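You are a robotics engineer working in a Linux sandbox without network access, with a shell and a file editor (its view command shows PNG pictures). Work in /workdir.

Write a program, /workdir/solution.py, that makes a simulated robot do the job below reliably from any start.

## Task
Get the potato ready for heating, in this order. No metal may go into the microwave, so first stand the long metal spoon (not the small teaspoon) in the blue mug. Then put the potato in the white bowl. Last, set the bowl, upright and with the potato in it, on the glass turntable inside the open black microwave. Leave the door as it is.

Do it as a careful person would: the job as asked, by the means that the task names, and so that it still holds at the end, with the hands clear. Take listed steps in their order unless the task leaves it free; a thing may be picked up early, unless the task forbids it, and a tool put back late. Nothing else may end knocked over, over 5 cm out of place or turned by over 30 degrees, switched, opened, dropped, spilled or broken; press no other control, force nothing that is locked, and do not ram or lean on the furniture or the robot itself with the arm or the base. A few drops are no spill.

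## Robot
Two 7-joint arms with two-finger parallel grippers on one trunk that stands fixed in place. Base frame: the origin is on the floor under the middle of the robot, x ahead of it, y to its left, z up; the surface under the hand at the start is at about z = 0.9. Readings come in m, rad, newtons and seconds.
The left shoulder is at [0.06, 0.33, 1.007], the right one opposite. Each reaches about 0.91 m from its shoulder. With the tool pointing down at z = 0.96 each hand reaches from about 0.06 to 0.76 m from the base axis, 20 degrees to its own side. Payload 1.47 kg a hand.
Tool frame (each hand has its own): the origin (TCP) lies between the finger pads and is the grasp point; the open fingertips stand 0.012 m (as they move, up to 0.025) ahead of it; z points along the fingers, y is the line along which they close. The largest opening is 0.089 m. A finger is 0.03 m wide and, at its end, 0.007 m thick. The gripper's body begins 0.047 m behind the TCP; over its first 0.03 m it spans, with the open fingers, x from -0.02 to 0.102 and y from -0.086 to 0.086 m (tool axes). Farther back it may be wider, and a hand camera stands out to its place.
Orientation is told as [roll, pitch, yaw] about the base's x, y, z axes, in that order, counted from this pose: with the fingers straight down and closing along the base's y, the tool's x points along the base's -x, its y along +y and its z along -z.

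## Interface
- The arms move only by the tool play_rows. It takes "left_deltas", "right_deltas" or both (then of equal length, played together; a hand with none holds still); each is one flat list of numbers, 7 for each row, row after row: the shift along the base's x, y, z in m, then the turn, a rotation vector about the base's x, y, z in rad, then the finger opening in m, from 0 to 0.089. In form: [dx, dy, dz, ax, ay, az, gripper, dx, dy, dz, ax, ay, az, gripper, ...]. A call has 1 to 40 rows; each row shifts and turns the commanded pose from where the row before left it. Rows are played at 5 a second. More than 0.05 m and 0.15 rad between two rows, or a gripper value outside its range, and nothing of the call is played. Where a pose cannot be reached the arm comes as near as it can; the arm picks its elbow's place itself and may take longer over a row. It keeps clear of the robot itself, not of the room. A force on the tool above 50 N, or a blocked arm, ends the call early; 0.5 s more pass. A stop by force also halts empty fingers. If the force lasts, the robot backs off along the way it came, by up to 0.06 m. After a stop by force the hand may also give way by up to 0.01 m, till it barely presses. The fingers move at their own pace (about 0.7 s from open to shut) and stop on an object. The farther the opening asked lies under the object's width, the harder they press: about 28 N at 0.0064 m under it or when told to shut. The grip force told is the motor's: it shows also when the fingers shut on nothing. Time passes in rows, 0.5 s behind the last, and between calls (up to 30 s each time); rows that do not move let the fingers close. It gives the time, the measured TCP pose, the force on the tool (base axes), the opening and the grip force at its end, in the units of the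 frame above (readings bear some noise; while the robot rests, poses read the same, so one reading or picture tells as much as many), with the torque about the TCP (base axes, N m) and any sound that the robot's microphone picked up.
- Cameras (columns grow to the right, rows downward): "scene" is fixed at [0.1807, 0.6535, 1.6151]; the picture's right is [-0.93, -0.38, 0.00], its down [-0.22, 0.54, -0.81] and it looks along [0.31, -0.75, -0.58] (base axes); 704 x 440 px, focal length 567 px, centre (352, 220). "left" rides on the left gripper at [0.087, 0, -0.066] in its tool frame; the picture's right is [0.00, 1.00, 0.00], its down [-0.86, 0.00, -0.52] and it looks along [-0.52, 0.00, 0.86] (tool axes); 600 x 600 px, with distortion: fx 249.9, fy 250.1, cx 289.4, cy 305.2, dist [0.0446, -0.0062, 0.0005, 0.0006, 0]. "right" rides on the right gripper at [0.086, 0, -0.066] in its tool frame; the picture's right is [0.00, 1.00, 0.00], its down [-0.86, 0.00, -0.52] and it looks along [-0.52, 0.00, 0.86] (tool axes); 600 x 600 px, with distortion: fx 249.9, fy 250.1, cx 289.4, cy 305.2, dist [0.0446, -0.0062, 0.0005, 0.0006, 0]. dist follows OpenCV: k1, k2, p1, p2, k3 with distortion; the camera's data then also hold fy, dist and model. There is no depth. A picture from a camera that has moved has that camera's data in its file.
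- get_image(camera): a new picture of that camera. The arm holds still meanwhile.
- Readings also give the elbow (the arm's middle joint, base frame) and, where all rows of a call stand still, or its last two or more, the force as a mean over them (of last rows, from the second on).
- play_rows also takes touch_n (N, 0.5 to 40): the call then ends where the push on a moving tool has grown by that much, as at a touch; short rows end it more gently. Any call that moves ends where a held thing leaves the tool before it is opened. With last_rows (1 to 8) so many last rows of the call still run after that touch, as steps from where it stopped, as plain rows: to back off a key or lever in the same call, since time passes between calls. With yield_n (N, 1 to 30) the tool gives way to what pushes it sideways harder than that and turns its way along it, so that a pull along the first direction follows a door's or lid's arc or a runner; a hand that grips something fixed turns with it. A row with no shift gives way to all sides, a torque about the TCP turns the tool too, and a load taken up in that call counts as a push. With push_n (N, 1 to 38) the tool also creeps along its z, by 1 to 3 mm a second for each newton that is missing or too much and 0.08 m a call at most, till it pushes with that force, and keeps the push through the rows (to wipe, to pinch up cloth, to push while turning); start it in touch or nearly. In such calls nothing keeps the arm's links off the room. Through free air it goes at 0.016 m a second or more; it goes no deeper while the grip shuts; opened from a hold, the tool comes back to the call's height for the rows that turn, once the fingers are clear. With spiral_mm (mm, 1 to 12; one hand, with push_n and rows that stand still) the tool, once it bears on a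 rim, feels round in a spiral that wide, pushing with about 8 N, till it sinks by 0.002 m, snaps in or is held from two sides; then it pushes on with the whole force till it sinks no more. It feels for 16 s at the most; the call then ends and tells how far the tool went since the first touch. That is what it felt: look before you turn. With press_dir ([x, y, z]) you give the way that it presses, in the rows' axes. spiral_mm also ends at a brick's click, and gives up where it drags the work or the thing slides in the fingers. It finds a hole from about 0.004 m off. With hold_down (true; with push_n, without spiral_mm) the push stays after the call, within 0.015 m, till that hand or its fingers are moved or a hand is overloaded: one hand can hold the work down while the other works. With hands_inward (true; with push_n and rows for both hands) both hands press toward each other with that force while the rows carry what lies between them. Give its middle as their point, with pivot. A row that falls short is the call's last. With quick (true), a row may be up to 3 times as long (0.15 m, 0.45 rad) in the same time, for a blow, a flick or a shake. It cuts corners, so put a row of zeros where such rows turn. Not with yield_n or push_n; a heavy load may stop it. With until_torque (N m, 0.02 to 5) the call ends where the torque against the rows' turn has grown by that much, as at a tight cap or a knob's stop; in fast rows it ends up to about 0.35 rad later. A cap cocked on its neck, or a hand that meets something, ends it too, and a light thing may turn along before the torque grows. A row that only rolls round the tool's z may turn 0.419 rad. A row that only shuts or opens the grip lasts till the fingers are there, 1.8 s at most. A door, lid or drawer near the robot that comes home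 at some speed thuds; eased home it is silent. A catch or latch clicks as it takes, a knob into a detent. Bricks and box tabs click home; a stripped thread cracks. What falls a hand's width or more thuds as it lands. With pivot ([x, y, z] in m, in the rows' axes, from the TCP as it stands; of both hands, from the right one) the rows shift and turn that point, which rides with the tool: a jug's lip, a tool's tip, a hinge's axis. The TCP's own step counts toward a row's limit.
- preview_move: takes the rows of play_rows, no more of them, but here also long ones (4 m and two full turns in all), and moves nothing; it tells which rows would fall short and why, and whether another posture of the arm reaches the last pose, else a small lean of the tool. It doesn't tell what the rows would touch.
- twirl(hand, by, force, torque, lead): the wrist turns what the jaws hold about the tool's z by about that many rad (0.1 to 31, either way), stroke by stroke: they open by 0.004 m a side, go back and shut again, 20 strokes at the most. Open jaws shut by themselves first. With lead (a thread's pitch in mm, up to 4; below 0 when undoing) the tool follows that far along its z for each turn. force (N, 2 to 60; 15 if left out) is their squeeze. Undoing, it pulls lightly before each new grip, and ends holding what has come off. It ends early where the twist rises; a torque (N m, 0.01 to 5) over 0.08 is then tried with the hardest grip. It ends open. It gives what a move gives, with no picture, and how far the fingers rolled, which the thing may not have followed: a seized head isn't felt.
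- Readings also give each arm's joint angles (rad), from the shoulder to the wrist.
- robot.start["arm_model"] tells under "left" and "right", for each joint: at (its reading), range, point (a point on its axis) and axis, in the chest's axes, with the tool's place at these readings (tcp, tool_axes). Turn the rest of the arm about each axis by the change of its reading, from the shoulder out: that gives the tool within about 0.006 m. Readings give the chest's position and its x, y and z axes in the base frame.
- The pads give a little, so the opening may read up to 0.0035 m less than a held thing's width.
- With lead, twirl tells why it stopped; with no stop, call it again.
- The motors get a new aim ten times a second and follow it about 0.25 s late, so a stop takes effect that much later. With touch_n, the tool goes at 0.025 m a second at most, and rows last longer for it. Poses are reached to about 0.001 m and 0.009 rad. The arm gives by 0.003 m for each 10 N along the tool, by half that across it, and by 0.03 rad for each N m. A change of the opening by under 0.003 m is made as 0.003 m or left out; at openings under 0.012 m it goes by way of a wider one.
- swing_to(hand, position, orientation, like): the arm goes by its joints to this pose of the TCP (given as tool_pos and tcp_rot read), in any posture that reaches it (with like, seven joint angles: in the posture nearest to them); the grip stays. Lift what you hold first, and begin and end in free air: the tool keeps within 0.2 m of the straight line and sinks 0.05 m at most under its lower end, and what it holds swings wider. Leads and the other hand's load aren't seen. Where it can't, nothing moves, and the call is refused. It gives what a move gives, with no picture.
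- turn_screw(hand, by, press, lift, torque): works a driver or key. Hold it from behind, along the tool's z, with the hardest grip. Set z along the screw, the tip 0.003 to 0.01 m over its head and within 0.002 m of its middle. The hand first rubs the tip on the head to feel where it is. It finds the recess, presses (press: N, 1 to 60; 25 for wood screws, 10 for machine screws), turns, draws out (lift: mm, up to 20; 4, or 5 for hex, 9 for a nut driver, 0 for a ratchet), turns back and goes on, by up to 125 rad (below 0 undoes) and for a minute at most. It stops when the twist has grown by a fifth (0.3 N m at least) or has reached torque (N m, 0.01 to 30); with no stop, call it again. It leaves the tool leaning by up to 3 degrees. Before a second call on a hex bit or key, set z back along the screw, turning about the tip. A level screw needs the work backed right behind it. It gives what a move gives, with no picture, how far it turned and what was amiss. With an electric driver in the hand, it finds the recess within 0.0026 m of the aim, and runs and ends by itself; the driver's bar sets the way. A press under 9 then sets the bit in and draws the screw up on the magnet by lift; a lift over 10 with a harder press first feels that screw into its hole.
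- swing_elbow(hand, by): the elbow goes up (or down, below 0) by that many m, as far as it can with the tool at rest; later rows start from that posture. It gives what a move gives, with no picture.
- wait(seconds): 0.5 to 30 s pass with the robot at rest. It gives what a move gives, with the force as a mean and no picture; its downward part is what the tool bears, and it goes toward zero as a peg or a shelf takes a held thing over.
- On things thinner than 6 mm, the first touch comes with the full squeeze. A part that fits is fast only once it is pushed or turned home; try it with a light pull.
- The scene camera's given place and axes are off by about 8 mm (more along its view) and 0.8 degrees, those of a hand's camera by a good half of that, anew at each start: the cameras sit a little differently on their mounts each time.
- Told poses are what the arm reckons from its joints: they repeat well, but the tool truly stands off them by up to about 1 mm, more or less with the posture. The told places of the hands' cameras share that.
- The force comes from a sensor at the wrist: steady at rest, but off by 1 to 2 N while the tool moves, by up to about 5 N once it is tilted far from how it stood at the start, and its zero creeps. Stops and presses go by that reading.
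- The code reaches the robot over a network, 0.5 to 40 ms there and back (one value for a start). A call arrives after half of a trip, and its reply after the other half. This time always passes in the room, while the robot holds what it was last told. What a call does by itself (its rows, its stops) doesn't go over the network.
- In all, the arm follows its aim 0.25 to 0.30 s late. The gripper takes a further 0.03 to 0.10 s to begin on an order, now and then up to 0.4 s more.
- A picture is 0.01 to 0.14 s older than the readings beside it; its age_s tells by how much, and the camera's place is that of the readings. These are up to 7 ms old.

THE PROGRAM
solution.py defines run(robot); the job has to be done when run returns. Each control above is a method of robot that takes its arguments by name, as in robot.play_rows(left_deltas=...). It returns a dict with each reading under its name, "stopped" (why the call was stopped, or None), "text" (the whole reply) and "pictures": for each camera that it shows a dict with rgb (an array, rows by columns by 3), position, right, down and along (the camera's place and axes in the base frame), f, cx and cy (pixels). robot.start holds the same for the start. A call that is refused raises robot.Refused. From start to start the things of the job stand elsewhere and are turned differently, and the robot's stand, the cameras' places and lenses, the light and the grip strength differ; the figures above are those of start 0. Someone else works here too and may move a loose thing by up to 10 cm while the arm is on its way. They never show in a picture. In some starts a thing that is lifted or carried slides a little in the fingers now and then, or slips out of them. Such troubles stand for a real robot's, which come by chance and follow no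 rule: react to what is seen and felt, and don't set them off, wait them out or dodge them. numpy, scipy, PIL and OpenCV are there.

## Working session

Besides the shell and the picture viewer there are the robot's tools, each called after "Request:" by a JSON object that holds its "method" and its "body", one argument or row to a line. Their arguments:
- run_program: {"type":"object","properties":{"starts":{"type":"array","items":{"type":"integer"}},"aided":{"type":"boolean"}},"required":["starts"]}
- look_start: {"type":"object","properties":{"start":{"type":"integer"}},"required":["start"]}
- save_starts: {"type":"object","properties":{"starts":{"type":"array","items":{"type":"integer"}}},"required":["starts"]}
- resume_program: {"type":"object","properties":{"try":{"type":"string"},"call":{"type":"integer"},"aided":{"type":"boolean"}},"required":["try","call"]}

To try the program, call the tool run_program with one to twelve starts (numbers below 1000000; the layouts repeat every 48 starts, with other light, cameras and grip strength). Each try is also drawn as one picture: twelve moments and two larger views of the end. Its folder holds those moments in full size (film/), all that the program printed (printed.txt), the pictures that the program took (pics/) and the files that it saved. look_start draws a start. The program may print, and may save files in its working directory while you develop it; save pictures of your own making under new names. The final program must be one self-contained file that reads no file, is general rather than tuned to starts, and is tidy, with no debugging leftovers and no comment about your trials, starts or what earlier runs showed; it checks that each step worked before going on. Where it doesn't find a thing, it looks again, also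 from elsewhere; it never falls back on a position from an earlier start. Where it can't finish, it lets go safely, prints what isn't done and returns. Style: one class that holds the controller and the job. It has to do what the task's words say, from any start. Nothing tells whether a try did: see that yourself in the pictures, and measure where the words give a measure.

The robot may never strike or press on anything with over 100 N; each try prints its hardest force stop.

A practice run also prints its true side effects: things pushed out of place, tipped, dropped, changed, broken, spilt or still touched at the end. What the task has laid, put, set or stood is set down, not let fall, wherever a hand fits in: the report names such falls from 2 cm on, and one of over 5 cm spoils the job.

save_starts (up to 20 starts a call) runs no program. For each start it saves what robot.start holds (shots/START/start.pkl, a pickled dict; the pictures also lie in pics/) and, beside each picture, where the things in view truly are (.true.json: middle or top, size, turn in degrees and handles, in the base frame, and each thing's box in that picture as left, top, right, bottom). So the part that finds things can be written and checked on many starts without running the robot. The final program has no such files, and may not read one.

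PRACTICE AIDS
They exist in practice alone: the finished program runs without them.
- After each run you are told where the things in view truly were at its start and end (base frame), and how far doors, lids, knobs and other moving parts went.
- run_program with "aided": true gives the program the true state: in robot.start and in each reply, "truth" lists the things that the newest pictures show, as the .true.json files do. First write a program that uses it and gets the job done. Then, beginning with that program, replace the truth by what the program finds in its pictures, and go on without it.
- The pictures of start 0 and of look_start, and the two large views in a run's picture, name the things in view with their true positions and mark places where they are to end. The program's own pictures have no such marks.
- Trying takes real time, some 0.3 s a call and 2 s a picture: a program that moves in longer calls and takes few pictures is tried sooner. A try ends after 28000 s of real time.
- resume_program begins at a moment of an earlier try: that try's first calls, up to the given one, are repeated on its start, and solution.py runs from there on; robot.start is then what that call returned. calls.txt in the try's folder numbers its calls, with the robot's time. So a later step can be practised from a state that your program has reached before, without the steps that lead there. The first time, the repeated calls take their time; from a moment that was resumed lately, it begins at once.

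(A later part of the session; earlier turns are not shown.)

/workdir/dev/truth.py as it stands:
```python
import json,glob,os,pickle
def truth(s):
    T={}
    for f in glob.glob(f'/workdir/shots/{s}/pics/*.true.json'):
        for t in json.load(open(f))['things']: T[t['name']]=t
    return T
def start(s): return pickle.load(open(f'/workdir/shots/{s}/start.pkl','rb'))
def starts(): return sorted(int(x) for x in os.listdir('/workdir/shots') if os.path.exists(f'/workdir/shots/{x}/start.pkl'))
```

```bash
cd /workdir/dev; python3 -c "
from truth import *
names=set()
for s in starts():
    T=truth(s); names|=set(T)
    d=start(s)
    g=lambda n:(T[n]['centre'][:2],T[n]['yaw']) if n in T else None
    print(s,'bowl',g('cereal bowl'),'sp',g('spoon'),'mug',g('mug'),'pot',g('potato'),'cav',T.get('microwave cavity',{}).get('top'),T.get('microwave cavity',{}).get('yaw'),T.get('microwave door',{}).get('now')) if s>22 else 0
print(names)
"
cat > montage.py <<'E'
import sys,cv2,numpy as np
def montage(files,out,cols,w=None,labels=None):
    ims=[]
    for i,f in enumerate(files):
        im=cv2.imread(f) if isinstance(f,str) else f.copy()
        if w: im=cv2.resize(im,(w,int(im.shape[0]*w/im.shape[1])),interpolation=cv2.INTER_AREA)
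        if labels: cv2.putText(im,str(labels[i]),(5,20),0,0.6,(0,255,255),2)
        ims.append(im)
    H=max(i.shape[0] for i in ims);W=max(i.shape[1] for i in ims)
    rows=(len(ims)+cols-1)//cols
    M=np.zeros((rows*H,cols*W,3),np.uint8)
    for k,im in enumerate(ims):
        M[k//cols*H:k//cols*H+im.shape[0],k%cols*W:k%cols*W+im.shape[1]]=im
    cv2.imwrite(out,M)
E
python3 -c "
from truth import *; from montage import *
S=starts()[:46]
for c,w,cols,n in(('right',400,4,16),('left',400,4,16),('scene',400,4,24)):
  for k in range(0,len(S),n):
    montage([f'../shots/{s}/pics/000_{c}.png' for s in S[k:k+n]],f'/tmp/m_{c}_{k}.png',cols,w,S[k:k+n])
"; ls /tmp/*.png
```

```text
23 bowl ([0.48, -0.22], -90.0) sp ([0.475, -0.164], -81.0) mug ([0.54, 0.72], 70.0) pot ([0.291, -0.39], -161.0) cav [0.873, -0.38, 0.965] -106.0 None
24 bowl ([0.48, -0.02], -90.0) sp ([0.475, 0.036], -81.0) mug ([0.313, 0.06], 166.0) pot ([0.308, -0.282], -100.0) cav [0.873, -0.18, 0.965] -106.0 100.0
25 bowl ([0.48, -0.07], -90.0) sp ([0.475, -0.014], -81.0) mug ([0.341, 0.043], -98.0) pot ([0.309, -0.129], 18.0) cav [0.873, -0.23, 0.965] -106.0 100.0
26 bowl ([0.48, -0.02], -90.0) sp ([0.475, 0.036], -81.0) mug ([0.295, 0.161], 47.0) pot ([0.278, -0.071], 24.0) cav [0.873, -0.18, 0.965] -106.0 100.0
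27 bowl ([0.48, -0.07], -90.0) sp ([0.475, -0.014], -81.0) mug ([0.266, 0.056], -4.0) pot ([0.289, -0.047], -164.0) cav [0.873, -0.23, 0.965] -106.0 100.0
28 bowl ([0.48, -0.12], -90.0) sp ([0.475, -0.064], -81.0) mug ([0.365, 0.052], -162.0) pot ([0.274, -0.178], -61.0) cav [0.873, -0.28, 0.965] -106.0 100.0
29 bowl ([0.48, -0.02], -90.0) sp ([0.475, 0.036], -81.0) mug ([0.278, 0.166], -137.0) pot ([0.328, -0.126], 71.0) cav [0.873, -0.18, 0.965] -106.0 100.0
30 bowl ([0.48, -0.02], -90.0) sp ([0.475, 0.036], -81.0) mug ([0.272, 0.141], -11.0) pot ([0.239, 0.018], 104.0) cav [0.873, -0.18, 0.965] -106.0 100.0
31 bowl ([0.53, -0.12], -90.0) sp ([0.525, -0.064], -81.0) mug ([0.303, -0.037], 173.0) pot ([0.418, -0.368], -5.0) cav [0.923, -0.28, 0.965] -106.0 100.0
32 bowl ([0.53, -0.12], -90.0) sp ([0.525, -0.064], -81.0) mug ([0.301, 0.039], -7.0) pot ([0.416, -0.357], -161.0) cav [0.923, -0.28, 0.965] -106.0 100.0
33 bowl ([0.48, -0.12], -90.0) sp ([0.475, -0.064], -81.0) mug ([0.306, -0.008], -81.0) pot ([0.227, -0.321], 92.0) cav [0.873, -0.28, 0.965] -106.0 100.0
34 bowl ([0.53, -0.12], -90.0) sp ([0.525, -0.064], -81.0) mug ([0.333, 0.068], 118.0) pot ([0.338, -0.083], 109.0) cav [0.923, -0.28, 0.965] -106.0 100.0
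35 bowl ([0.53, -0.07], -90.0) sp ([0.525, -0.014], -81.0) mug ([0.353, 0.042], -70.0) pot ([0.429, -0.272], -56.0) cav [0.923, -0.23, 0.965] -106.0 100.0
36 bowl ([0.53, -0.07], -90.0) sp ([0.525, -0.014], -81.0) mug ([0.337, 0.027], 64.0) pot ([0.505, -0.25], -148.0) cav [0.923, -0.23, 0.965] -106.0 100.0
37 bowl ([0.53, -0.02], -90.0) sp ([0.525, 0.036], -81.0) mug ([0.42, 0.149], -77.0) pot ([0.355, -0.018], -67.0) cav [0.923, -0.18, 0.965] -106.0 None
38 bowl ([0.53, -0.07], -90.0) sp ([0.525, -0.014], -81.0) mug ([0.428, 0.087], 75.0) pot ([0.33, -0.273], 71.0) cav [0.923, -0.23, 0.965] -106.0 100.0
39 bowl ([0.53, -0.07], -90.0) sp ([0.525, -0.014], -81.0) mug ([0.301, 0.106], -164.0) pot ([0.398, -0.238], 21.0) cav [0.923, -0.23, 0.965] -106.0 100.0
40 bowl ([0.53, -0.12], -90.0) sp ([0.525, -0.064], -81.0) mug ([0.32, -0.029], 27.0) pot ([0.326, -0.27], -138.0) cav [0.923, -0.28, 0.965] -106.0 100.0
41 bowl ([0.53, -0.07], -90.0) sp ([0.525, -0.014], -81.0) mug ([0.305, 0.068], 150.0) pot ([0.329, -0.117], -139.0) cav [0.923, -0.23, 0.965] -106.0 100.0
42 bowl ([0.53, -0.07], -90.0) sp ([0.525, -0.014], -81.0) mug ([0.342, 0.063], 124.0) pot ([0.412, -0.242], 9.0) cav [0.923, -0.23, 0.965] -106.0 100.0
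43 bowl ([0.48, -0.02], -90.0) sp ([0.475, 0.036], -81.0) mug ([0.296, 0.112], 66.0) pot ([0.288, -0.088], -138.0) cav [0.873, -0.18, 0.965] -106.0 100.0
44 bowl ([0.48, -0.02], -90.0) sp ([0.475, 0.036], -81.0) mug ([0.243, 0.13], 103.0) pot ([0.27, -0.109], -110.0) cav [0.873, -0.18, 0.965] -106.0 100.0
45 bowl ([0.53, -0.02], -90.0) sp ([0.525, 0.036], -81.0) mug ([0.33, 0.065], 37.0) pot ([0.297, -0.219], 170.0) cav [0.923, -0.18, 0.965] -106.0 100.0
46 bowl ([0.48, -0.02], -90.0) sp ([0.475, 0.036], -81.0) mug ([0.331, 0.064], -80.0) pot ([0.263, -0.062], 0.0) cav [0.873, -0.18, 0.965] -106.0 100.0
47 bowl ([0.53, -0.07], -90.0) sp ([0.525, -0.014], -81.0) mug ([0.342, 0.043], -74.0) pot ([0.344, -0.155], -147.0) cav [0.923, -0.23, 0.965] -106.0 100.0
48 bowl ([0.48, -0.07], -90.0) sp ([0.475, -0.014], -81.0) mug ([0.269, 0.11], 8.0) pot ([0.332, -0.047], -166.0) cav [0.873, -0.23, 0.965] -106.0 100.0
49 bowl ([0.53, -0.07], -90.0) sp ([0.525, -0.014], -81.0) mug ([0.301, -0.036], -132.0) pot ([0.282, 0.102], -85.0) cav [0.923, -0.23, 0.965] -106.0 100.0
50 bowl ([0.53, -0.02], -90.0) sp ([0.525, 0.036], -81.0) mug ([0.381, 0.173], -22.0) pot ([0.345, -0.245], -104.0) cav [0.923, -0.18, 0.965] -106.0 100.0
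96 bowl ([0.48, -0.07], -90.0) sp ([0.475, -0.014], -81.0) mug ([0.269, 0.11], 8.0) pot ([0.332, -0.047], -166.0) cav [0.873, -0.23, 0.965] -106.0 100.0
{'pizza key', 'ten sec key', 'popcorn key', 'ten min key', 'cereal bowl', 'brown sauce bottle', 'cheese slice', 'microwave door', 'bun base', 'microwave cavity', 'baked potato key', 'hot drink key', 'cook power key', 'thaw by weight key', 'phone charger', 'sheet of kitchen paper', 'thaw by time key', 'weight down key', 'microwave wall switch', 'mixed vegetables key', 'weight up key', 'beef patty', 'bun top', 'burger plate', 'countdown key', 'spoon', 'ready meal key', 'one min key', 'mug', 'cheese saucer', 'lid', 'brown sauce bottle flip lid', 'potato'}
/tmp/m_left_0.png
/tmp/m_left_16.png
/tmp/m_left_32.png
/tmp/m_right_0.png
/tmp/m_right_16.png
/tmp/m_right_32.png
/tmp/m_scene_0.png
/tmp/m_scene_24.png
```

View /tmp/m_scene_0.png

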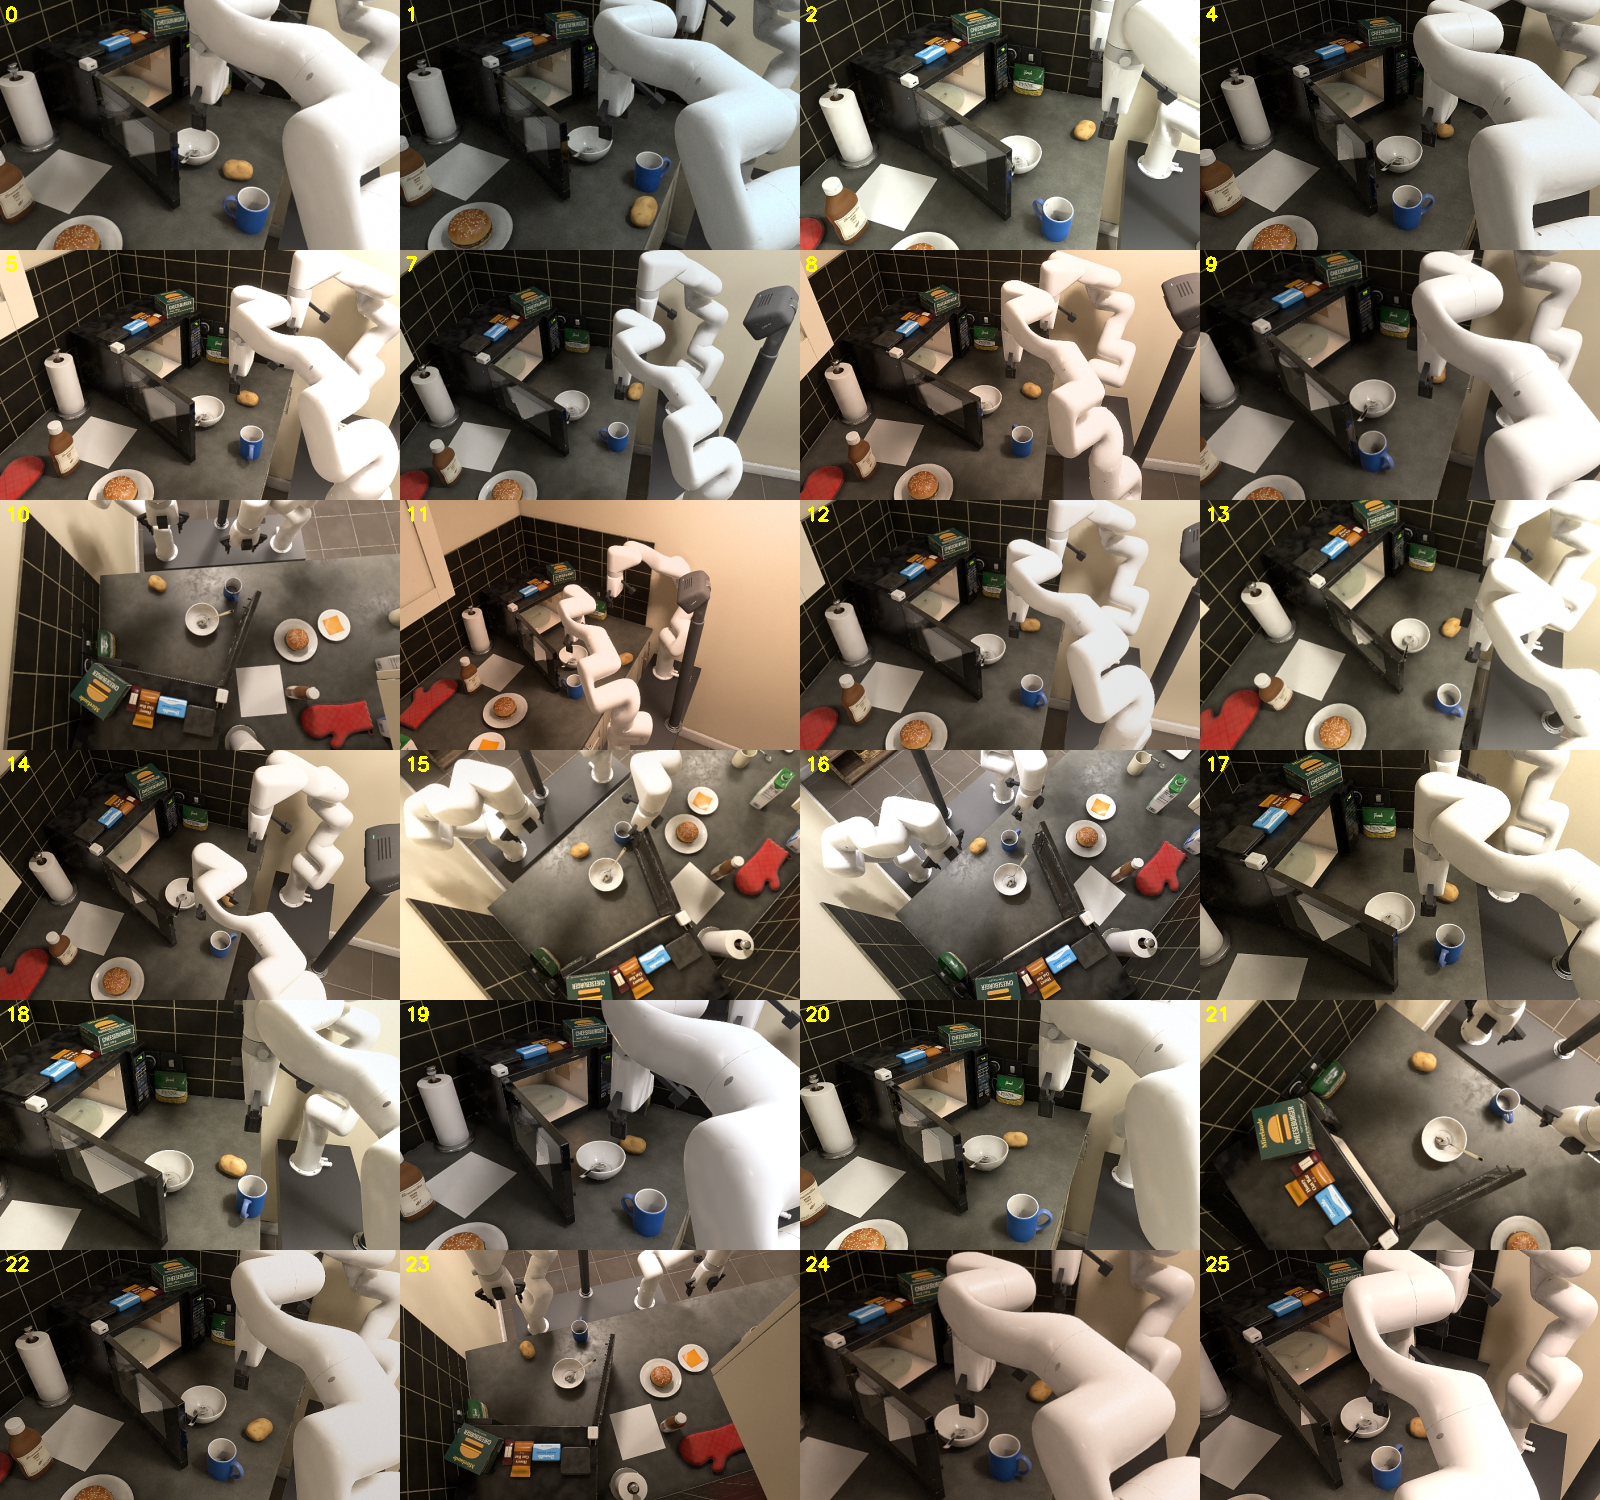

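View /tmp/m_right_0.png

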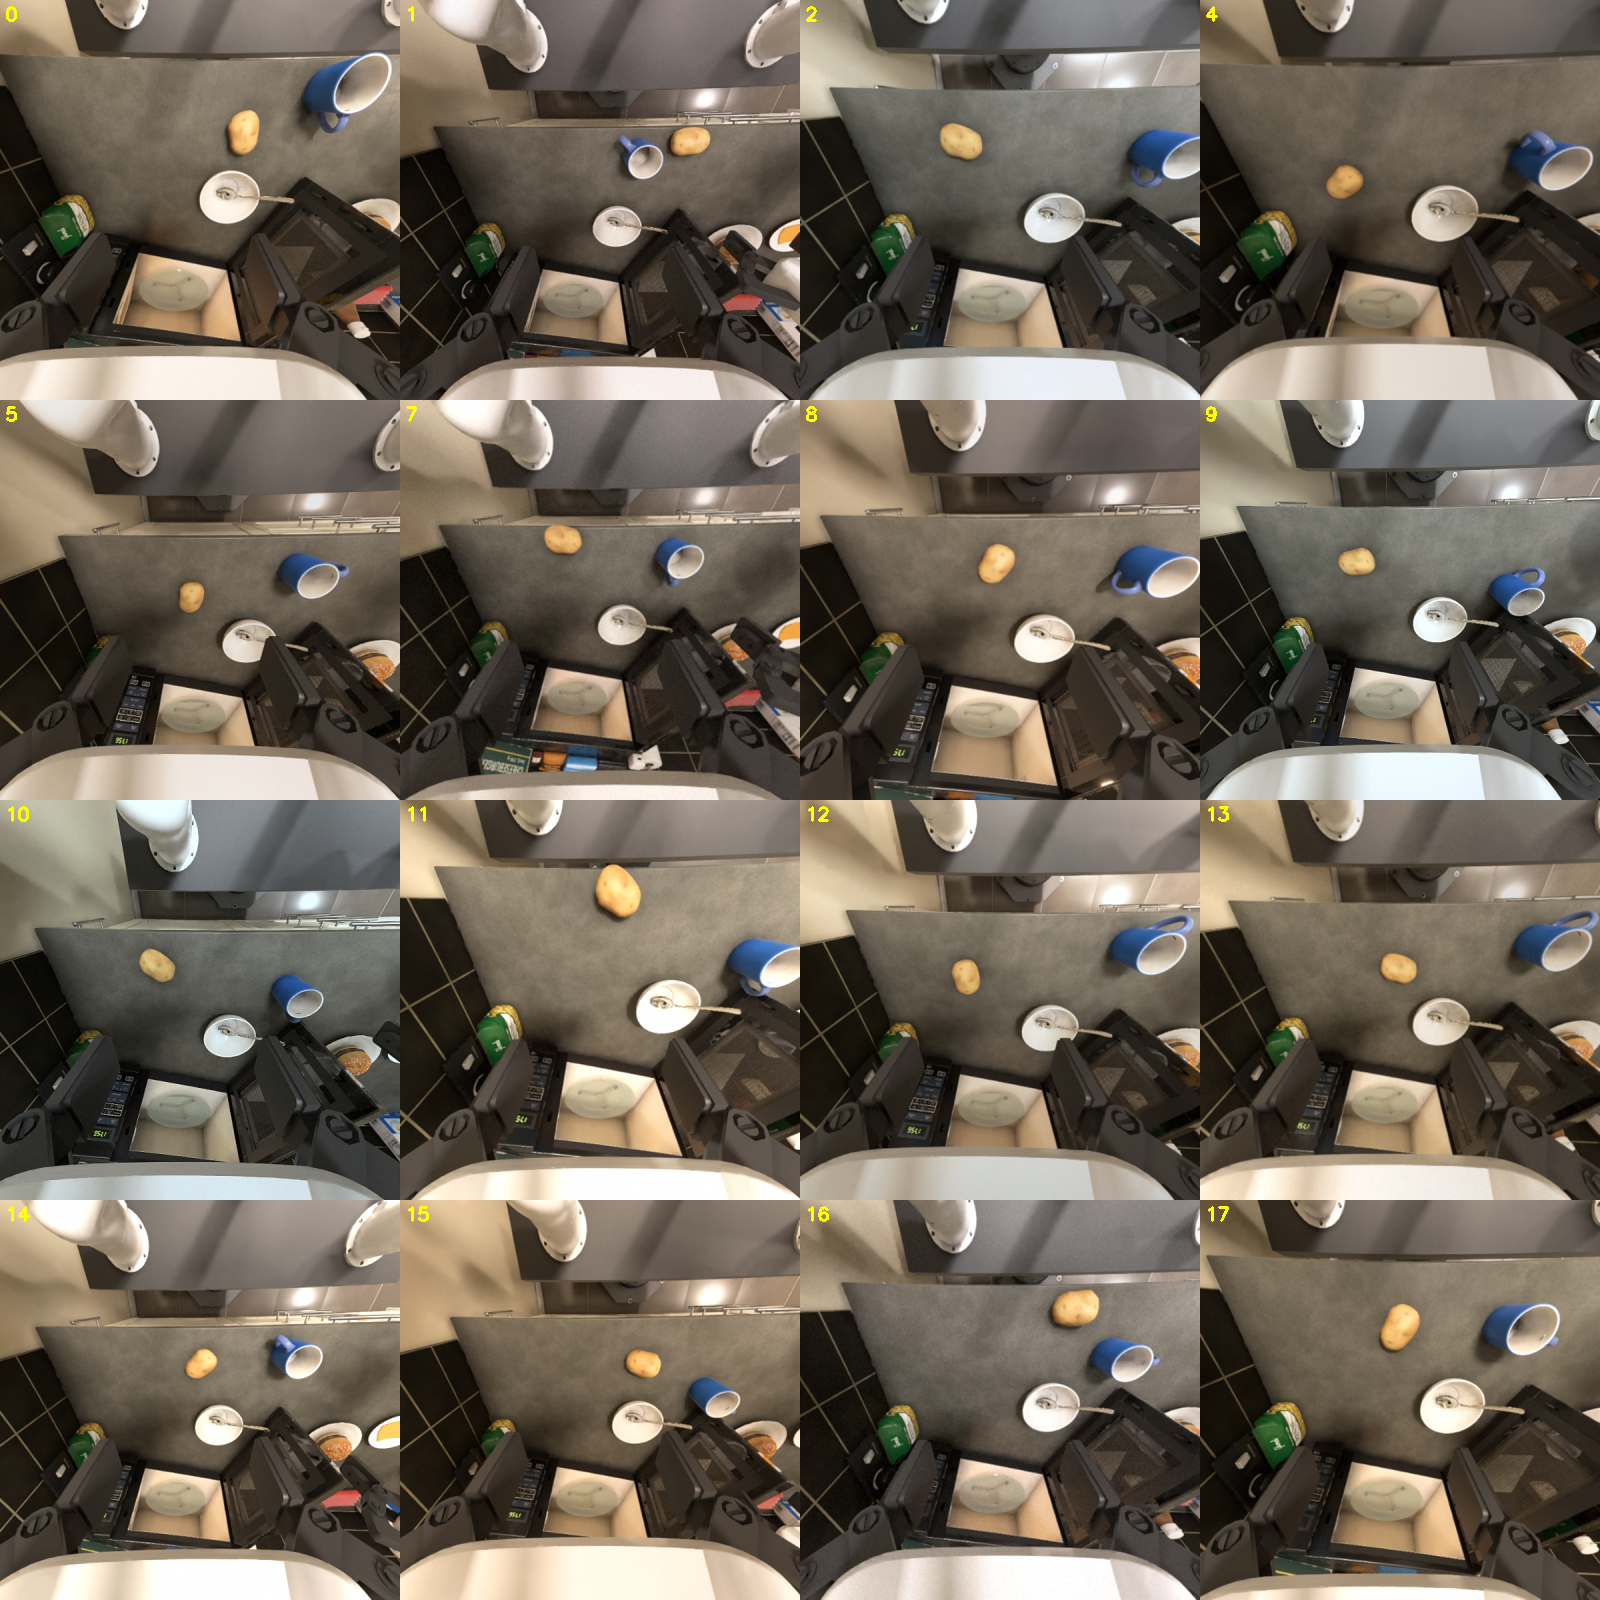

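View /tmp/m_left_16.png

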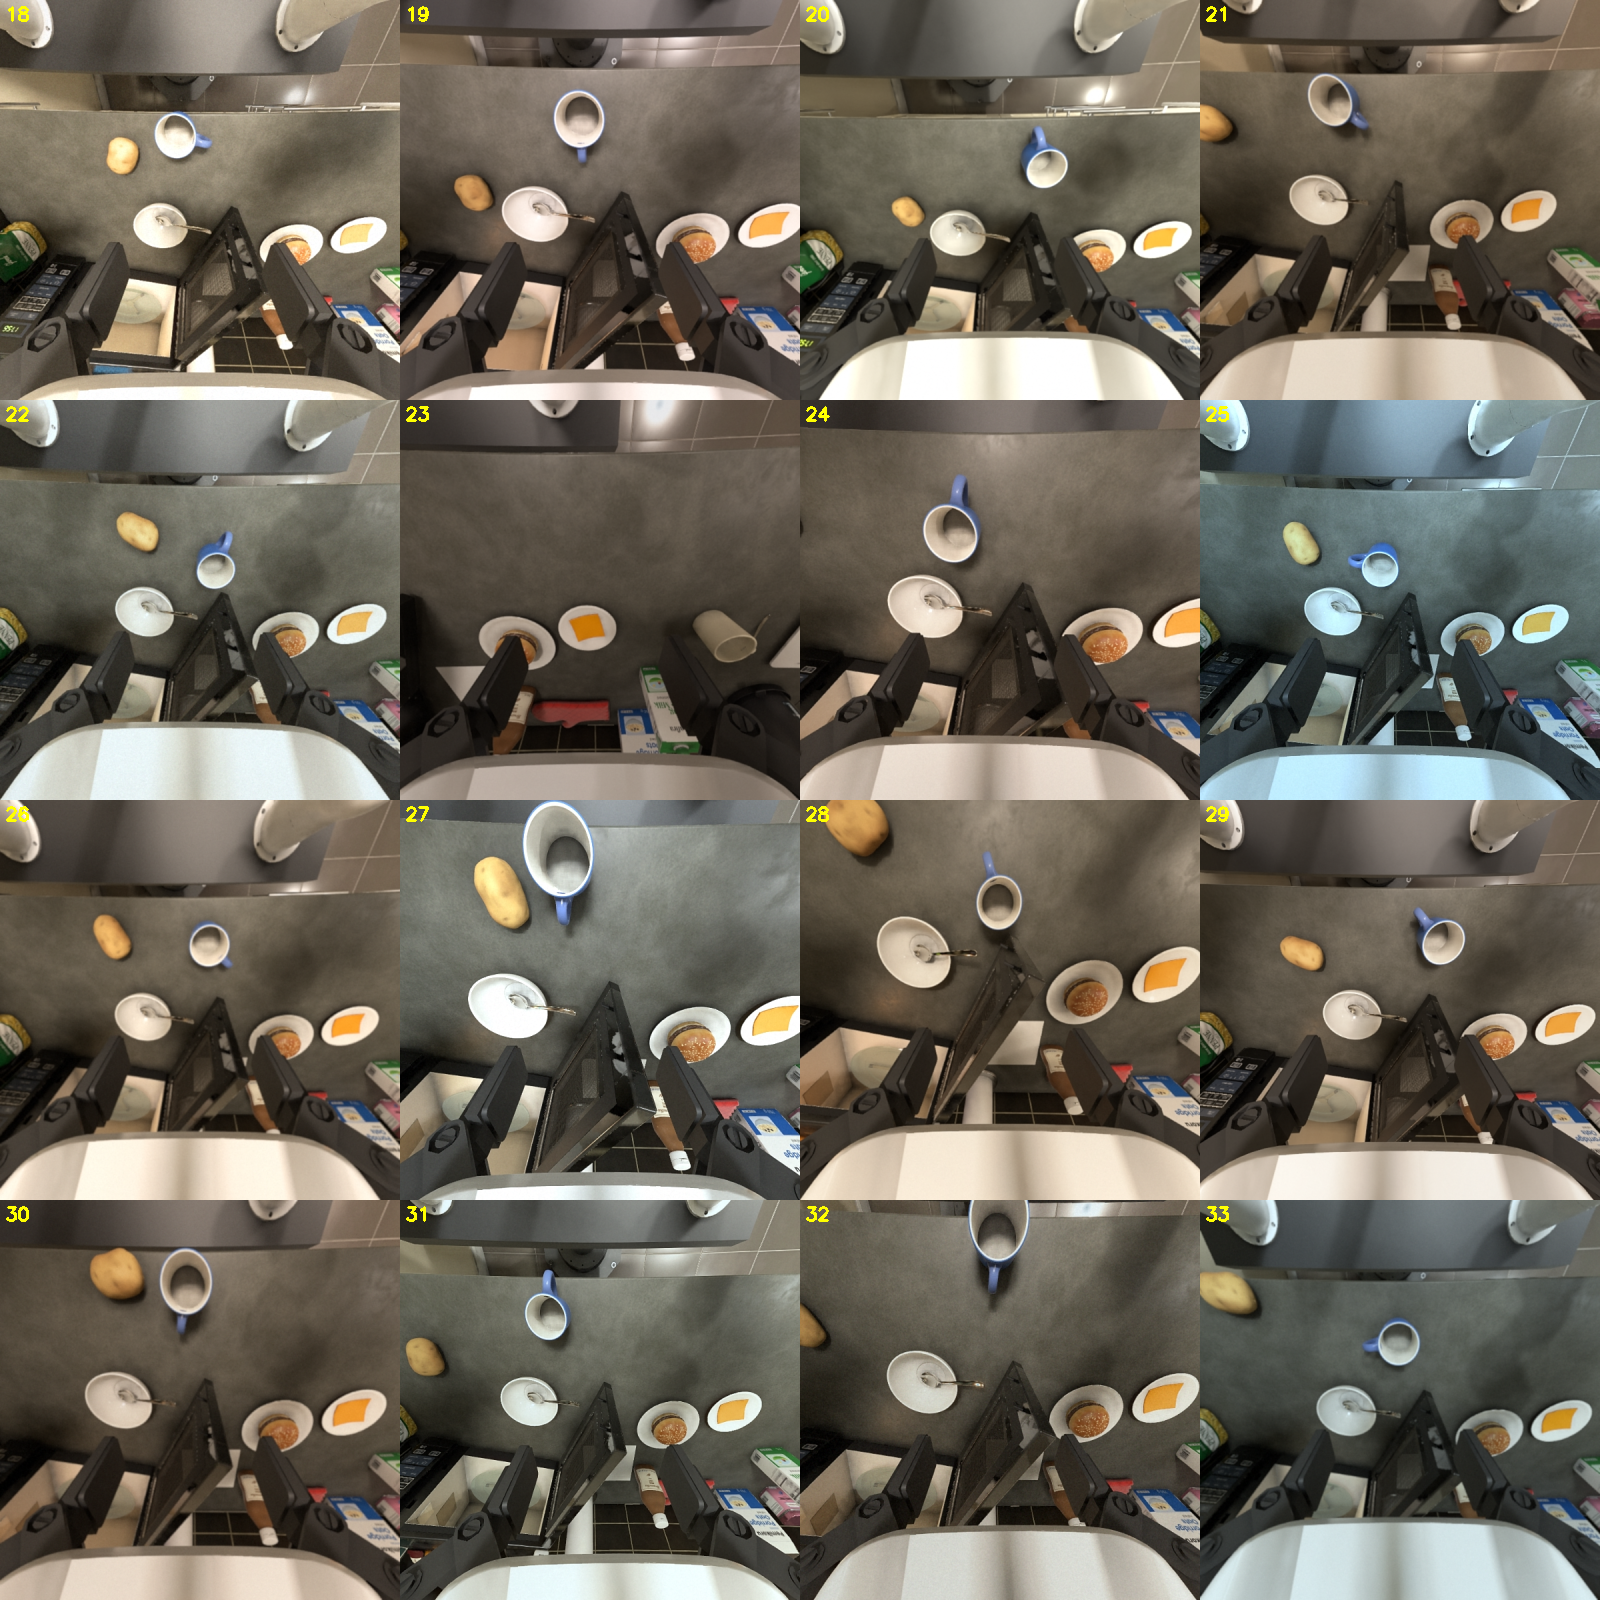

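```bash
cd /workdir/dev; python3 -c "
from truth import *
import numpy as np
from scipy.spatial.transform import Rotation as Ro
np.set_printoptions(precision=4,suppress=True,linewidth=200)
R0=np.diag([-1.,1,-1])
for s in starts()[:30]:
    d=start(s)
    out=[]
    for h in ('left','right'):
        p=d['pictures'][h]; R=Ro.from_euler('xyz',d[h+'_tcp_rot']).as_matrix()@R0
        out+= [R.T@(p['position']-d[h+'_tool_pos']), R.T@p['along'], p['f'],p['cx'],p['cy'],p['dist'][:2],p['rgb'].shape[:2]]
    print(s,*out[:7],'|',*out[7:10], d['right_opening'])
"
```

```text
0 [ 0.0858 -0.0004 -0.0668] [-0.5173  0.0003  0.8558] 249.9 289.4 305.2 [ 0.0446 -0.0062] (600, 600) | [ 0.0864  0.0001 -0.0663] [-0.5171  0.0001  0.856 ] 249.9 0.0887
1 [ 0.0871  0.0009 -0.0672] [-0.5165 -0.0005  0.8563] 249.9 289.4 305.2 [ 0.0446 -0.0062] (600, 600) | [ 0.0865 -0.0004 -0.0665] [-0.5165 -0.0001  0.8563] 249.9 0.0889
2 [ 0.0871  0.0007 -0.0667] [-0.5174  0.0012  0.8558] 249.9 289.4 305.2 [ 0.0446 -0.0062] (600, 600) | [ 0.0866 -0.0005 -0.0667] [-0.517   0.0015  0.8561] 249.9 0.0888
4 [ 0.0871  0.0004 -0.0667] [-0.5167  0.0001  0.8562] 249.9 289.4 305.2 [ 0.0446 -0.0062] (600, 600) | [ 0.0862 -0.0006 -0.0666] [-0.516   0.0002  0.8566] 249.9 0.089
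5 [ 0.0859 -0.001  -0.0671] [-0.518  -0.0001  0.8554] 249.9 289.4 305.2 [ 0.0446 -0.0062] (600, 600) | [ 0.0864  0.0005 -0.0666] [-0.5172  0.0003  0.8559] 249.9 0.0887
7 [ 0.0875  0.0003 -0.0668] [-0.5165 -0.0013  0.8563] 249.9 289.4 305.2 [ 0.0446 -0.0062] (600, 600) | [ 0.0864 -0.0002 -0.0663] [-0.5172 -0.0012  0.8559] 249.9 0.0888
8 [ 0.087   0.0001 -0.0668] [-0.5176 -0.0003  0.8556] 249.9 289.4 305.2 [ 0.0446 -0.0062] (600, 600) | [ 0.0864  0.     -0.0665] [-0.5175 -0.0004  0.8556] 249.9 0.0888
9 [ 0.0856 -0.0004 -0.0672] [-0.5163  0.0014  0.8564] 249.9 289.4 305.2 [ 0.0446 -0.0062] (600, 600) | [ 0.0865  0.0002 -0.0665] [-0.5176  0.0005  0.8557] 249.9 0.0888
10 [ 0.0874 -0.0009 -0.0669] [-0.5173  0.0009  0.8558] 249.9 289.4 305.2 [ 0.0446 -0.0062] (600, 600) | [ 0.086  -0.     -0.0668] [-0.5167  0.0024  0.8562] 249.9 0.0888
11 [ 0.0858  0.001  -0.0655] [-0.518  -0.0025  0.8555] 249.9 289.4 305.2 [ 0.0446 -0.0062] (600, 600) | [ 0.0869 -0.0002 -0.0665] [-0.5186 -0.0019  0.8551] 249.9 0.0888
12 [ 0.0858 -0.0003 -0.067 ] [-0.5164  0.0009  0.8563] 249.9 289.4 305.2 [ 0.0446 -0.0062] (600, 600) | [ 0.0863 -0.0002 -0.0663] [-0.517  0.001  0.856] 249.9 0.0887
13 [ 0.0857  0.0007 -0.0668] [-0.5171 -0.0026  0.856 ] 249.9 289.4 305.2 [ 0.0446 -0.0062] (600, 600) | [ 0.0869  0.0001 -0.0668] [-0.5173 -0.003   0.8558] 249.9 0.0889
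14 [ 0.0876 -0.0002 -0.0669] [-0.5177  0.0007  0.8556] 249.9 289.4 305.2 [ 0.0446 -0.0062] (600, 600) | [ 0.0862  0.0001 -0.0665] [-0.5175 -0.0003  0.8557] 249.9 0.0887
15 [ 0.0858 -0.0007 -0.0669] [-0.5168  0.0012  0.8562] 249.9 289.4 305.2 [ 0.0446 -0.0062] (600, 600) | [ 0.0864  0.0002 -0.0666] [-0.517   0.002   0.8559] 249.9 0.0889
16 [ 0.0867 -0.0009 -0.0667] [-0.517   0.0007  0.856 ] 249.9 289.4 305.2 [ 0.0446 -0.0062] (600, 600) | [ 0.0863  0.0002 -0.0664] [-0.5173  0.0014  0.8558] 249.9 0.0888
17 [ 0.0867 -0.0008 -0.0666] [-0.5175 -0.0011  0.8557] 249.9 289.4 305.2 [ 0.0446 -0.0062] (600, 600) | [ 0.0863  0.0001 -0.0664] [-0.518  -0.      0.8554] 249.9 0.0887
18 [ 0.0857 -0.0009 -0.0669] [-0.5174  0.0006  0.8558] 249.9 289.4 305.2 [ 0.0446 -0.0062] (600, 600) | [ 0.086   0.0004 -0.0657] [-0.5175  0.0007  0.8557] 249.9 0.0888
19 [ 0.0867  0.0007 -0.0666] [-0.5163 -0.0007  0.8564] 249.9 289.4 305.2 [ 0.0446 -0.0062] (600, 600) | [ 0.0863 -0.0005 -0.0668] [-0.5153  0.      0.8569] 249.9 0.0887
20 [ 0.084   0.001  -0.0633] [-0.5165  0.0005  0.8563] 249.9 289.4 305.2 [ 0.0446 -0.0062] (600, 600) | [ 0.0868 -0.0003 -0.0664] [-0.5172  0.0008  0.8558] 249.9 0.0888
21 [ 0.0859 -0.0005 -0.0667] [-0.5165  0.0001  0.8563] 249.9 289.4 305.2 [ 0.0446 -0.0062] (600, 600) | [ 0.0864  0.     -0.0662] [-0.517   0.0004  0.856 ] 249.9 0.0888
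22 [ 0.0867 -0.0007 -0.0667] [-0.5176 -0.0001  0.8556] 249.9 289.4 305.2 [ 0.0446 -0.0062] (600, 600) | [ 0.0862  0.0004 -0.0665] [-0.5167 -0.0003  0.8562] 249.9 0.0887
23 [ 0.0857  0.0007 -0.0667] [-0.5181 -0.0005  0.8554] 249.9 289.4 305.2 [ 0.0446 -0.0062] (600, 600) | [ 0.0869 -0.0001 -0.0666] [-0.5175 -0.0012  0.8557] 249.9 0.0889
24 [ 0.0869 -0.0008 -0.067 ] [-0.5164  0.0012  0.8564] 249.9 289.4 305.2 [ 0.0446 -0.0062] (600, 600) | [ 0.0858  0.0002 -0.0664] [-0.517   0.0008  0.8559] 249.9 0.0888
25 [ 0.0863  0.0011 -0.0668] [-0.516   0.0013  0.8566] 249.9 289.4 305.2 [ 0.0446 -0.0062] (600, 600) | [ 0.0866 -0.0002 -0.0668] [-0.5158  0.0015  0.8567] 249.9 0.0887
26 [ 0.086   0.0004 -0.0668] [-0.5165 -0.0025  0.8563] 249.9 289.4 305.2 [ 0.0446 -0.0062] (600, 600) | [ 0.0867 -0.0003 -0.0666] [-0.5155 -0.0019  0.8569] 249.9 0.0889
27 [ 0.0863  0.001  -0.0668] [-0.5155  0.0014  0.8569] 249.9 289.4 305.2 [ 0.0446 -0.0062] (600, 600) | [ 0.0862 -0.0001 -0.0668] [-0.5151  0.0004  0.8572] 249.9 0.0889
28 [ 0.0887 -0.0001 -0.0662] [-0.5183 -0.0001  0.8552] 249.9 289.4 305.2 [ 0.0446 -0.0062] (600, 600) | [ 0.0862 -0.0001 -0.0667] [-0.5174  0.0005  0.8557] 249.9 0.0888
29 [ 0.0868 -0.0007 -0.0667] [-0.5165  0.0013  0.8563] 249.9 289.4 305.2 [ 0.0446 -0.0062] (600, 600) | [ 0.086   0.     -0.0666] [-0.5167  0.0006  0.8561] 249.9 0.0888
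30 [ 0.0865 -0.001  -0.0666] [-0.5173 -0.0017  0.8558] 249.9 289.4 305.2 [ 0.0446 -0.0062] (600, 600) | [ 0.0863  0.0002 -0.0667] [-0.5164 -0.0008  0.8564] 249.9 0.0888
31 [ 0.0864  0.0005 -0.067 ] [-0.517   0.0002  0.8561] 249.9 289.4 305.2 [ 0.0446 -0.0062] (600, 600) | [ 0.0865 -0.0003 -0.0666] [-0.5169  0.0008  0.856 ] 249.9 0.0888
```

```bash
cd /workdir; cat > dev/base.py <<'E'
import numpy as np, pickle
from scipy.spatial.transform import Rotation as Ro
R0=np.diag([-1.,1,-1])
def unit(v):
    v=np.asarray(v,float); return v/np.linalg.norm(v)
def frame(z,x):
    z=unit(z); x=np.asarray(x,float); x=unit(x-z*(x@z)); return np.column_stack([x,np.cross(z,x),z])
def Rz(a): return Ro.from_rotvec([0,0,np.radians(a)]).as_matrix()
class B:
    def __init__(s,robot):
        s.r=robot; s.last=robot.start; s.n=0
        s.cmd={h:s.pose(h) for h in('left','right')}; s.g={h:min(0.089,robot.start[h+'_opening']) for h in('left','right')}
    def pose(s,h):
        return np.array(s.last[h+'_tool_pos']), Ro.from_euler('xyz',s.last[h+'_tcp_rot']).as_matrix()@R0
    def rows(s,h,way,step=0.03,turn=0.12):
        p,R=s.pose(h); rows=[]
        for w in way:
            q=np.array(w[0],float) if w[0] is not None else p; Q=w[1] if w[1] is not None else R
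            if len(w)>2: s.g[h]=w[2]
            rv=Ro.from_matrix(Q@R.T).as_rotvec()
            n=max(1,int(np.ceil(max(np.linalg.norm(q-p)/step,np.linalg.norm(rv)/turn))))
            rows+=[[*((q-p)/n),*(rv/n),s.g[h]]]*n
            p,R=q,Q
        return rows
    def go(s,h,way,step=0.03,turn=0.12,**k):
        rows=s.rows(h,way,step,turn)
        for i in range(0,len(rows),40):
            s.last=s.r.play_rows(**{h+'_deltas':[float(x) for r in rows[i:i+40] for x in r]},**k)
            if s.last['stopped']: break
        print('GO',h,s.last['stopped'],s.last[h+'_tool_pos'],s.last[h+'_tcp_rot'],'F',s.last[h+'_force'],'M',s.last[h+'_moment'],'o',s.last[h+'_opening'],s.last[h+'_gripper_force'],'q',s.last[h+'_joint angles'],list(s.last.get('pictures',{})))
        return s.last
    def pic(s,c,name=None):
        r=s.r.get_image(camera=c); 
        pickle.dump({'reply':r,'last':{k:v for k,v in s.last.items() if k!='pictures'}},open(f'p{s.n:02d}_{c}.pkl','wb')); s.n+=1
        return r
E
cat dev/base.py > solution.py; cat >> solution.py <<'E'
def run(robot):
    b=B(robot)
    r=b.go('left',[([0.3,0.33,1.3],R0)])
    print(r['text']); print(r.keys())
    r=b.pic('right'); print(r['text']); print(r.keys())
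    Y=Rz(-16)
    def P(t): 
        t=np.radians(t); return Y@frame([np.sin(t),0,-np.cos(t)],[np.cos(t),0,np.sin(t)])
    # camera under the tool
    def U(t): 
        t=np.radians(t); return Y@frame([np.sin(t),0,-np.cos(t)],[-np.cos(t),0,-np.sin(t)])
    b.go('right',[([0.5,-0.15,1.15],U(0))]); b.pic('right')
    b.go('right',[([0.58,-0.16,1.12],U(30))]); b.pic('right')
    b.go('right',[([0.60,-0.16,1.08],U(55))]); b.pic('right'); b.pic('scene'); b.pic('left')
    b.go('right',[([0.60,-0.24,1.08],U(55))]); b.pic('right')
    b.go('right',[([0.45,-0.24,1.12],U(50))]); b.pic('right')
    b.go('right',[([0.45,-0.24,1.12],Rz(50)@U(40))]); b.pic('right')
    b.go('right',[([0.45,-0.10,1.12],Rz(106)@U(0))]); b.pic('right')
    b.go('right',[([0.45,-0.05,1.06],Rz(106)@U(0))]); b.pic('right');b.pic('scene')
    b.go('right',[([0.45,-0.15,1.06],Rz(106)@U(30))]); b.pic('right');b.pic('scene')
E
```

```text
(no output)
```

Request:
{"method": "run_program", "body": {
  "starts": [0],
  "aided": true
}}

```text
start 0: the program ran to its end; ended at 18 s after 24 calls; force stops 0; side effects: none; picture: runs/004_start0/film.png
truly, at the start (base frame, m): spoon middle [0.475, -0.014, 0.959], turned -81.0 degrees; mug middle [0.269, 0.11, 0.947], turned 8.0 degrees; potato middle [0.332, -0.047, 0.926], turned -166.0 degrees; cereal bowl middle [0.48, -0.07, 0.934], turned -90.0 degrees; microwave cavity top [0.873, -0.23, 0.965], turned -106.0 degrees; microwave door middle [0.611, 0.062, 1.042], turned to 100.0 degrees (shut 0.0, open 100.0); thaw by time key middle [0.652, -0.394, 1.101], slid to -0.0 (shut 0.0, open 0.001); bun top middle [0.601, 0.35, 0.95]; beef patty middle [0.601, 0.347, 0.928]; bun base middle [0.599, 0.35, 0.914]
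truly, at the end (base frame, m): spoon middle [0.475, -0.014, 0.959], turned -81.0 degrees; mug middle [0.269, 0.11, 0.947], turned 8.0 degrees; potato middle [0.332, -0.047, 0.926], turned -166.0 degrees; cereal bowl middle [0.48, -0.07, 0.934], turned -90.0 degrees; microwave cavity top [0.873, -0.23, 0.965], turned -106.0 degrees; popcorn key middle [0.654, -0.389, 1.081], slid to -0.0 (shut 0.0, open 0.001); mixed vegetables key middle [0.654, -0.389, 1.065], slid to -0.0 (shut 0.0, open 0.001); thaw by time key middle [0.652, -0.394, 1.101], slid to -0.0 (shut 0.0, open 0.001); ten min key middle [0.654, -0.389, 1.046], slid to -0.0 (shut 0.0, open 0.001); baked potato key middle [0.648, -0.409, 1.081], slid to -0.0 (shut 0.0, open 0.001); hot drink key middle [0.648, -0.409, 1.065], slid to -0.0 (shut 0.0, open 0.001); weight down key middle [0.652, -0.393, 1.012], slid to -0.0 (shut 0.0, open 0.001); one min key middle [0.648, -0.409, 1.046], slid to -0.0 (shut 0.0, open 0.001); cook power key middle [0.648, -0.409, 1.031], slid to -0.0 (shut 0.0, open 0.001); countdown key middle [0.652, -0.393, 0.997], slid to -0.0 (shut 0.0, open 0.001); thaw by weight key middle [0.643, -0.424, 1.101], slid to -0.0 (shut 0.0, open 0.001)
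truly, parts that move: microwave door turns from 0 (shut) to 100 (open) degrees: 100 at the start, 100 to 100 on the way, 100 at the end; thaw by time key slides from 0 (shut) to 1 (open) mm: -0 at the start, -0 to -0 on the way, -0 at the end; weight down key slides from 0 (shut) to 1 (open) mm: -0 at the start, -0 to -0 on the way, -0 at the end; countdown key slides from 0 (shut) to 1 (open) mm: -0 at the start, -0 to -0 on the way, -0 at the end; stop key slides from 0 (shut) to 1 (open) mm: -0 at the start, -0 to -0 on the way, -0 at the end; start key slides from 0 (shut) to 1 (open) mm: -0 at the start, -0 to -0 on the way, -0 at the end; door release button slides from 0 (shut) to 7 (open) mm: -0 at the start, -0 to -0 on the way, -0 at the end; wallet flap turns from 0 (shut) to 175 (open) degrees: -0 at the start, -0 to -0 on the way, -0 at the end
_elbow', 'right_tool_pos', 'right_tcp_rot', 'right_force', 'right_moment', 'right_opening', 'right_gripper_force', 'right_joint angles', 'right_elbow', "left joints allow a turn about the tool's z of", 'chest position', 'chest axes', 'truth', 'pictures'])
taken
dict_keys(['stopped', 'text', 'taken', 'truth', 'pictures'])
GO right None [0.5002, -0.15, 1.1493] [-0.005, 0.004, -0.274] F [0.3, 0.5, 0.2] M [-0.06, 0.04, 0.02] o 0.0887 0.0 q [0.953, 0.045, -0.585, 1.47, 0.023, 1.639, -2.498] []
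GO right None [0.5803, -0.1597, 1.1208] [0.007, -0.524, -0.286] F [0.1, 0.4, 0.0] M [-0.06, 0.0, -0.04] o 0.0887 0.0 q [0.963, -0.091, -0.504, 1.85, -0.457, 1.009, -2.229] []
GO right None [0.5994, -0.1609, 1.0798] [0.003, -0.967, -0.285] F [0.1, 0.1, 0.3] M [0.0, 0.02, -0.04] o 0.0887 0.0 q [0.871, -0.134, -0.403, 2.157, -1.225, 0.679, -1.562] []
GO right None [0.6002, -0.2392, 1.08] [-0.007, -0.96, -0.267] F [0.4, 0.2, 0.0] M [-0.02, 0.04, -0.05] o 0.0887 0.0 q [0.838, -0.251, -0.545, 2.257, -1.297, 0.572, -1.653] []
GO right stopped in row 6 (right hand): the arm was blocked (forearm on something outside); the commanded pose is now the measured one [0.5002, -0.2381, 1.1062] [-0.009, -0.909, -0.264] F [0.1, 0.2, -0.1] M [-0.01, -0.02, -0.03] o 0.0887 0.0 q [0.857, -0.627, -0.377, 2.463, -1.169, 0.859, -1.766] []
GO right stopped in row 2 (right hand): the arm was blocked (forearm on something outside); the commanded pose is now the measured one [0.4992, -0.2351, 1.1043] [-0.038, -0.894, -0.203] F [0.1, -0.3, 0.0] M [0.02, 0.0, 0.01] o 0.0887 0.2 q [0.794, -0.614, -0.335, 2.47, -1.121, 0.81, -1.838] []
GO right stopped in row 4 (right hand): the arm was blocked (forearm on something outside); the commanded pose is now the measured one [0.4958, -0.2251, 1.1054] [-0.155, -0.826, 0.038] F [0.1, 0.2, 0.1] M [-0.03, 0.0, -0.04] o 0.0887 0.1 q [0.784, -0.62, -0.335, 2.459, -1.002, 0.77, -2.101] []
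GO right stopped in row 4 (right hand): the arm was blocked (forearm on something outside); the commanded pose is now the measured one [0.4903, -0.2012, 1.0977] [-0.25, -0.702, 0.327] F [0.0, 0.9, 0.2] M [-0.09, 0.0, -0.1] o 0.0887 0.1 q [0.834, -0.6, -0.367, 2.433, -0.838, 0.756, -2.44] []
GO right stopped in row 3 (right hand): the arm was blocked (forearm on something outside); the commanded pose is now the measured one [0.4876, -0.1983, 1.0949] [-0.253, -0.688, 0.394] F [0.1, 0.3, -0.4] M [-0.04, -0.04, -0.05] o 0.0887 0.1 q [0.798, -0.604, -0.351, 2.45, -0.777, 0.71, -2.548] []
```

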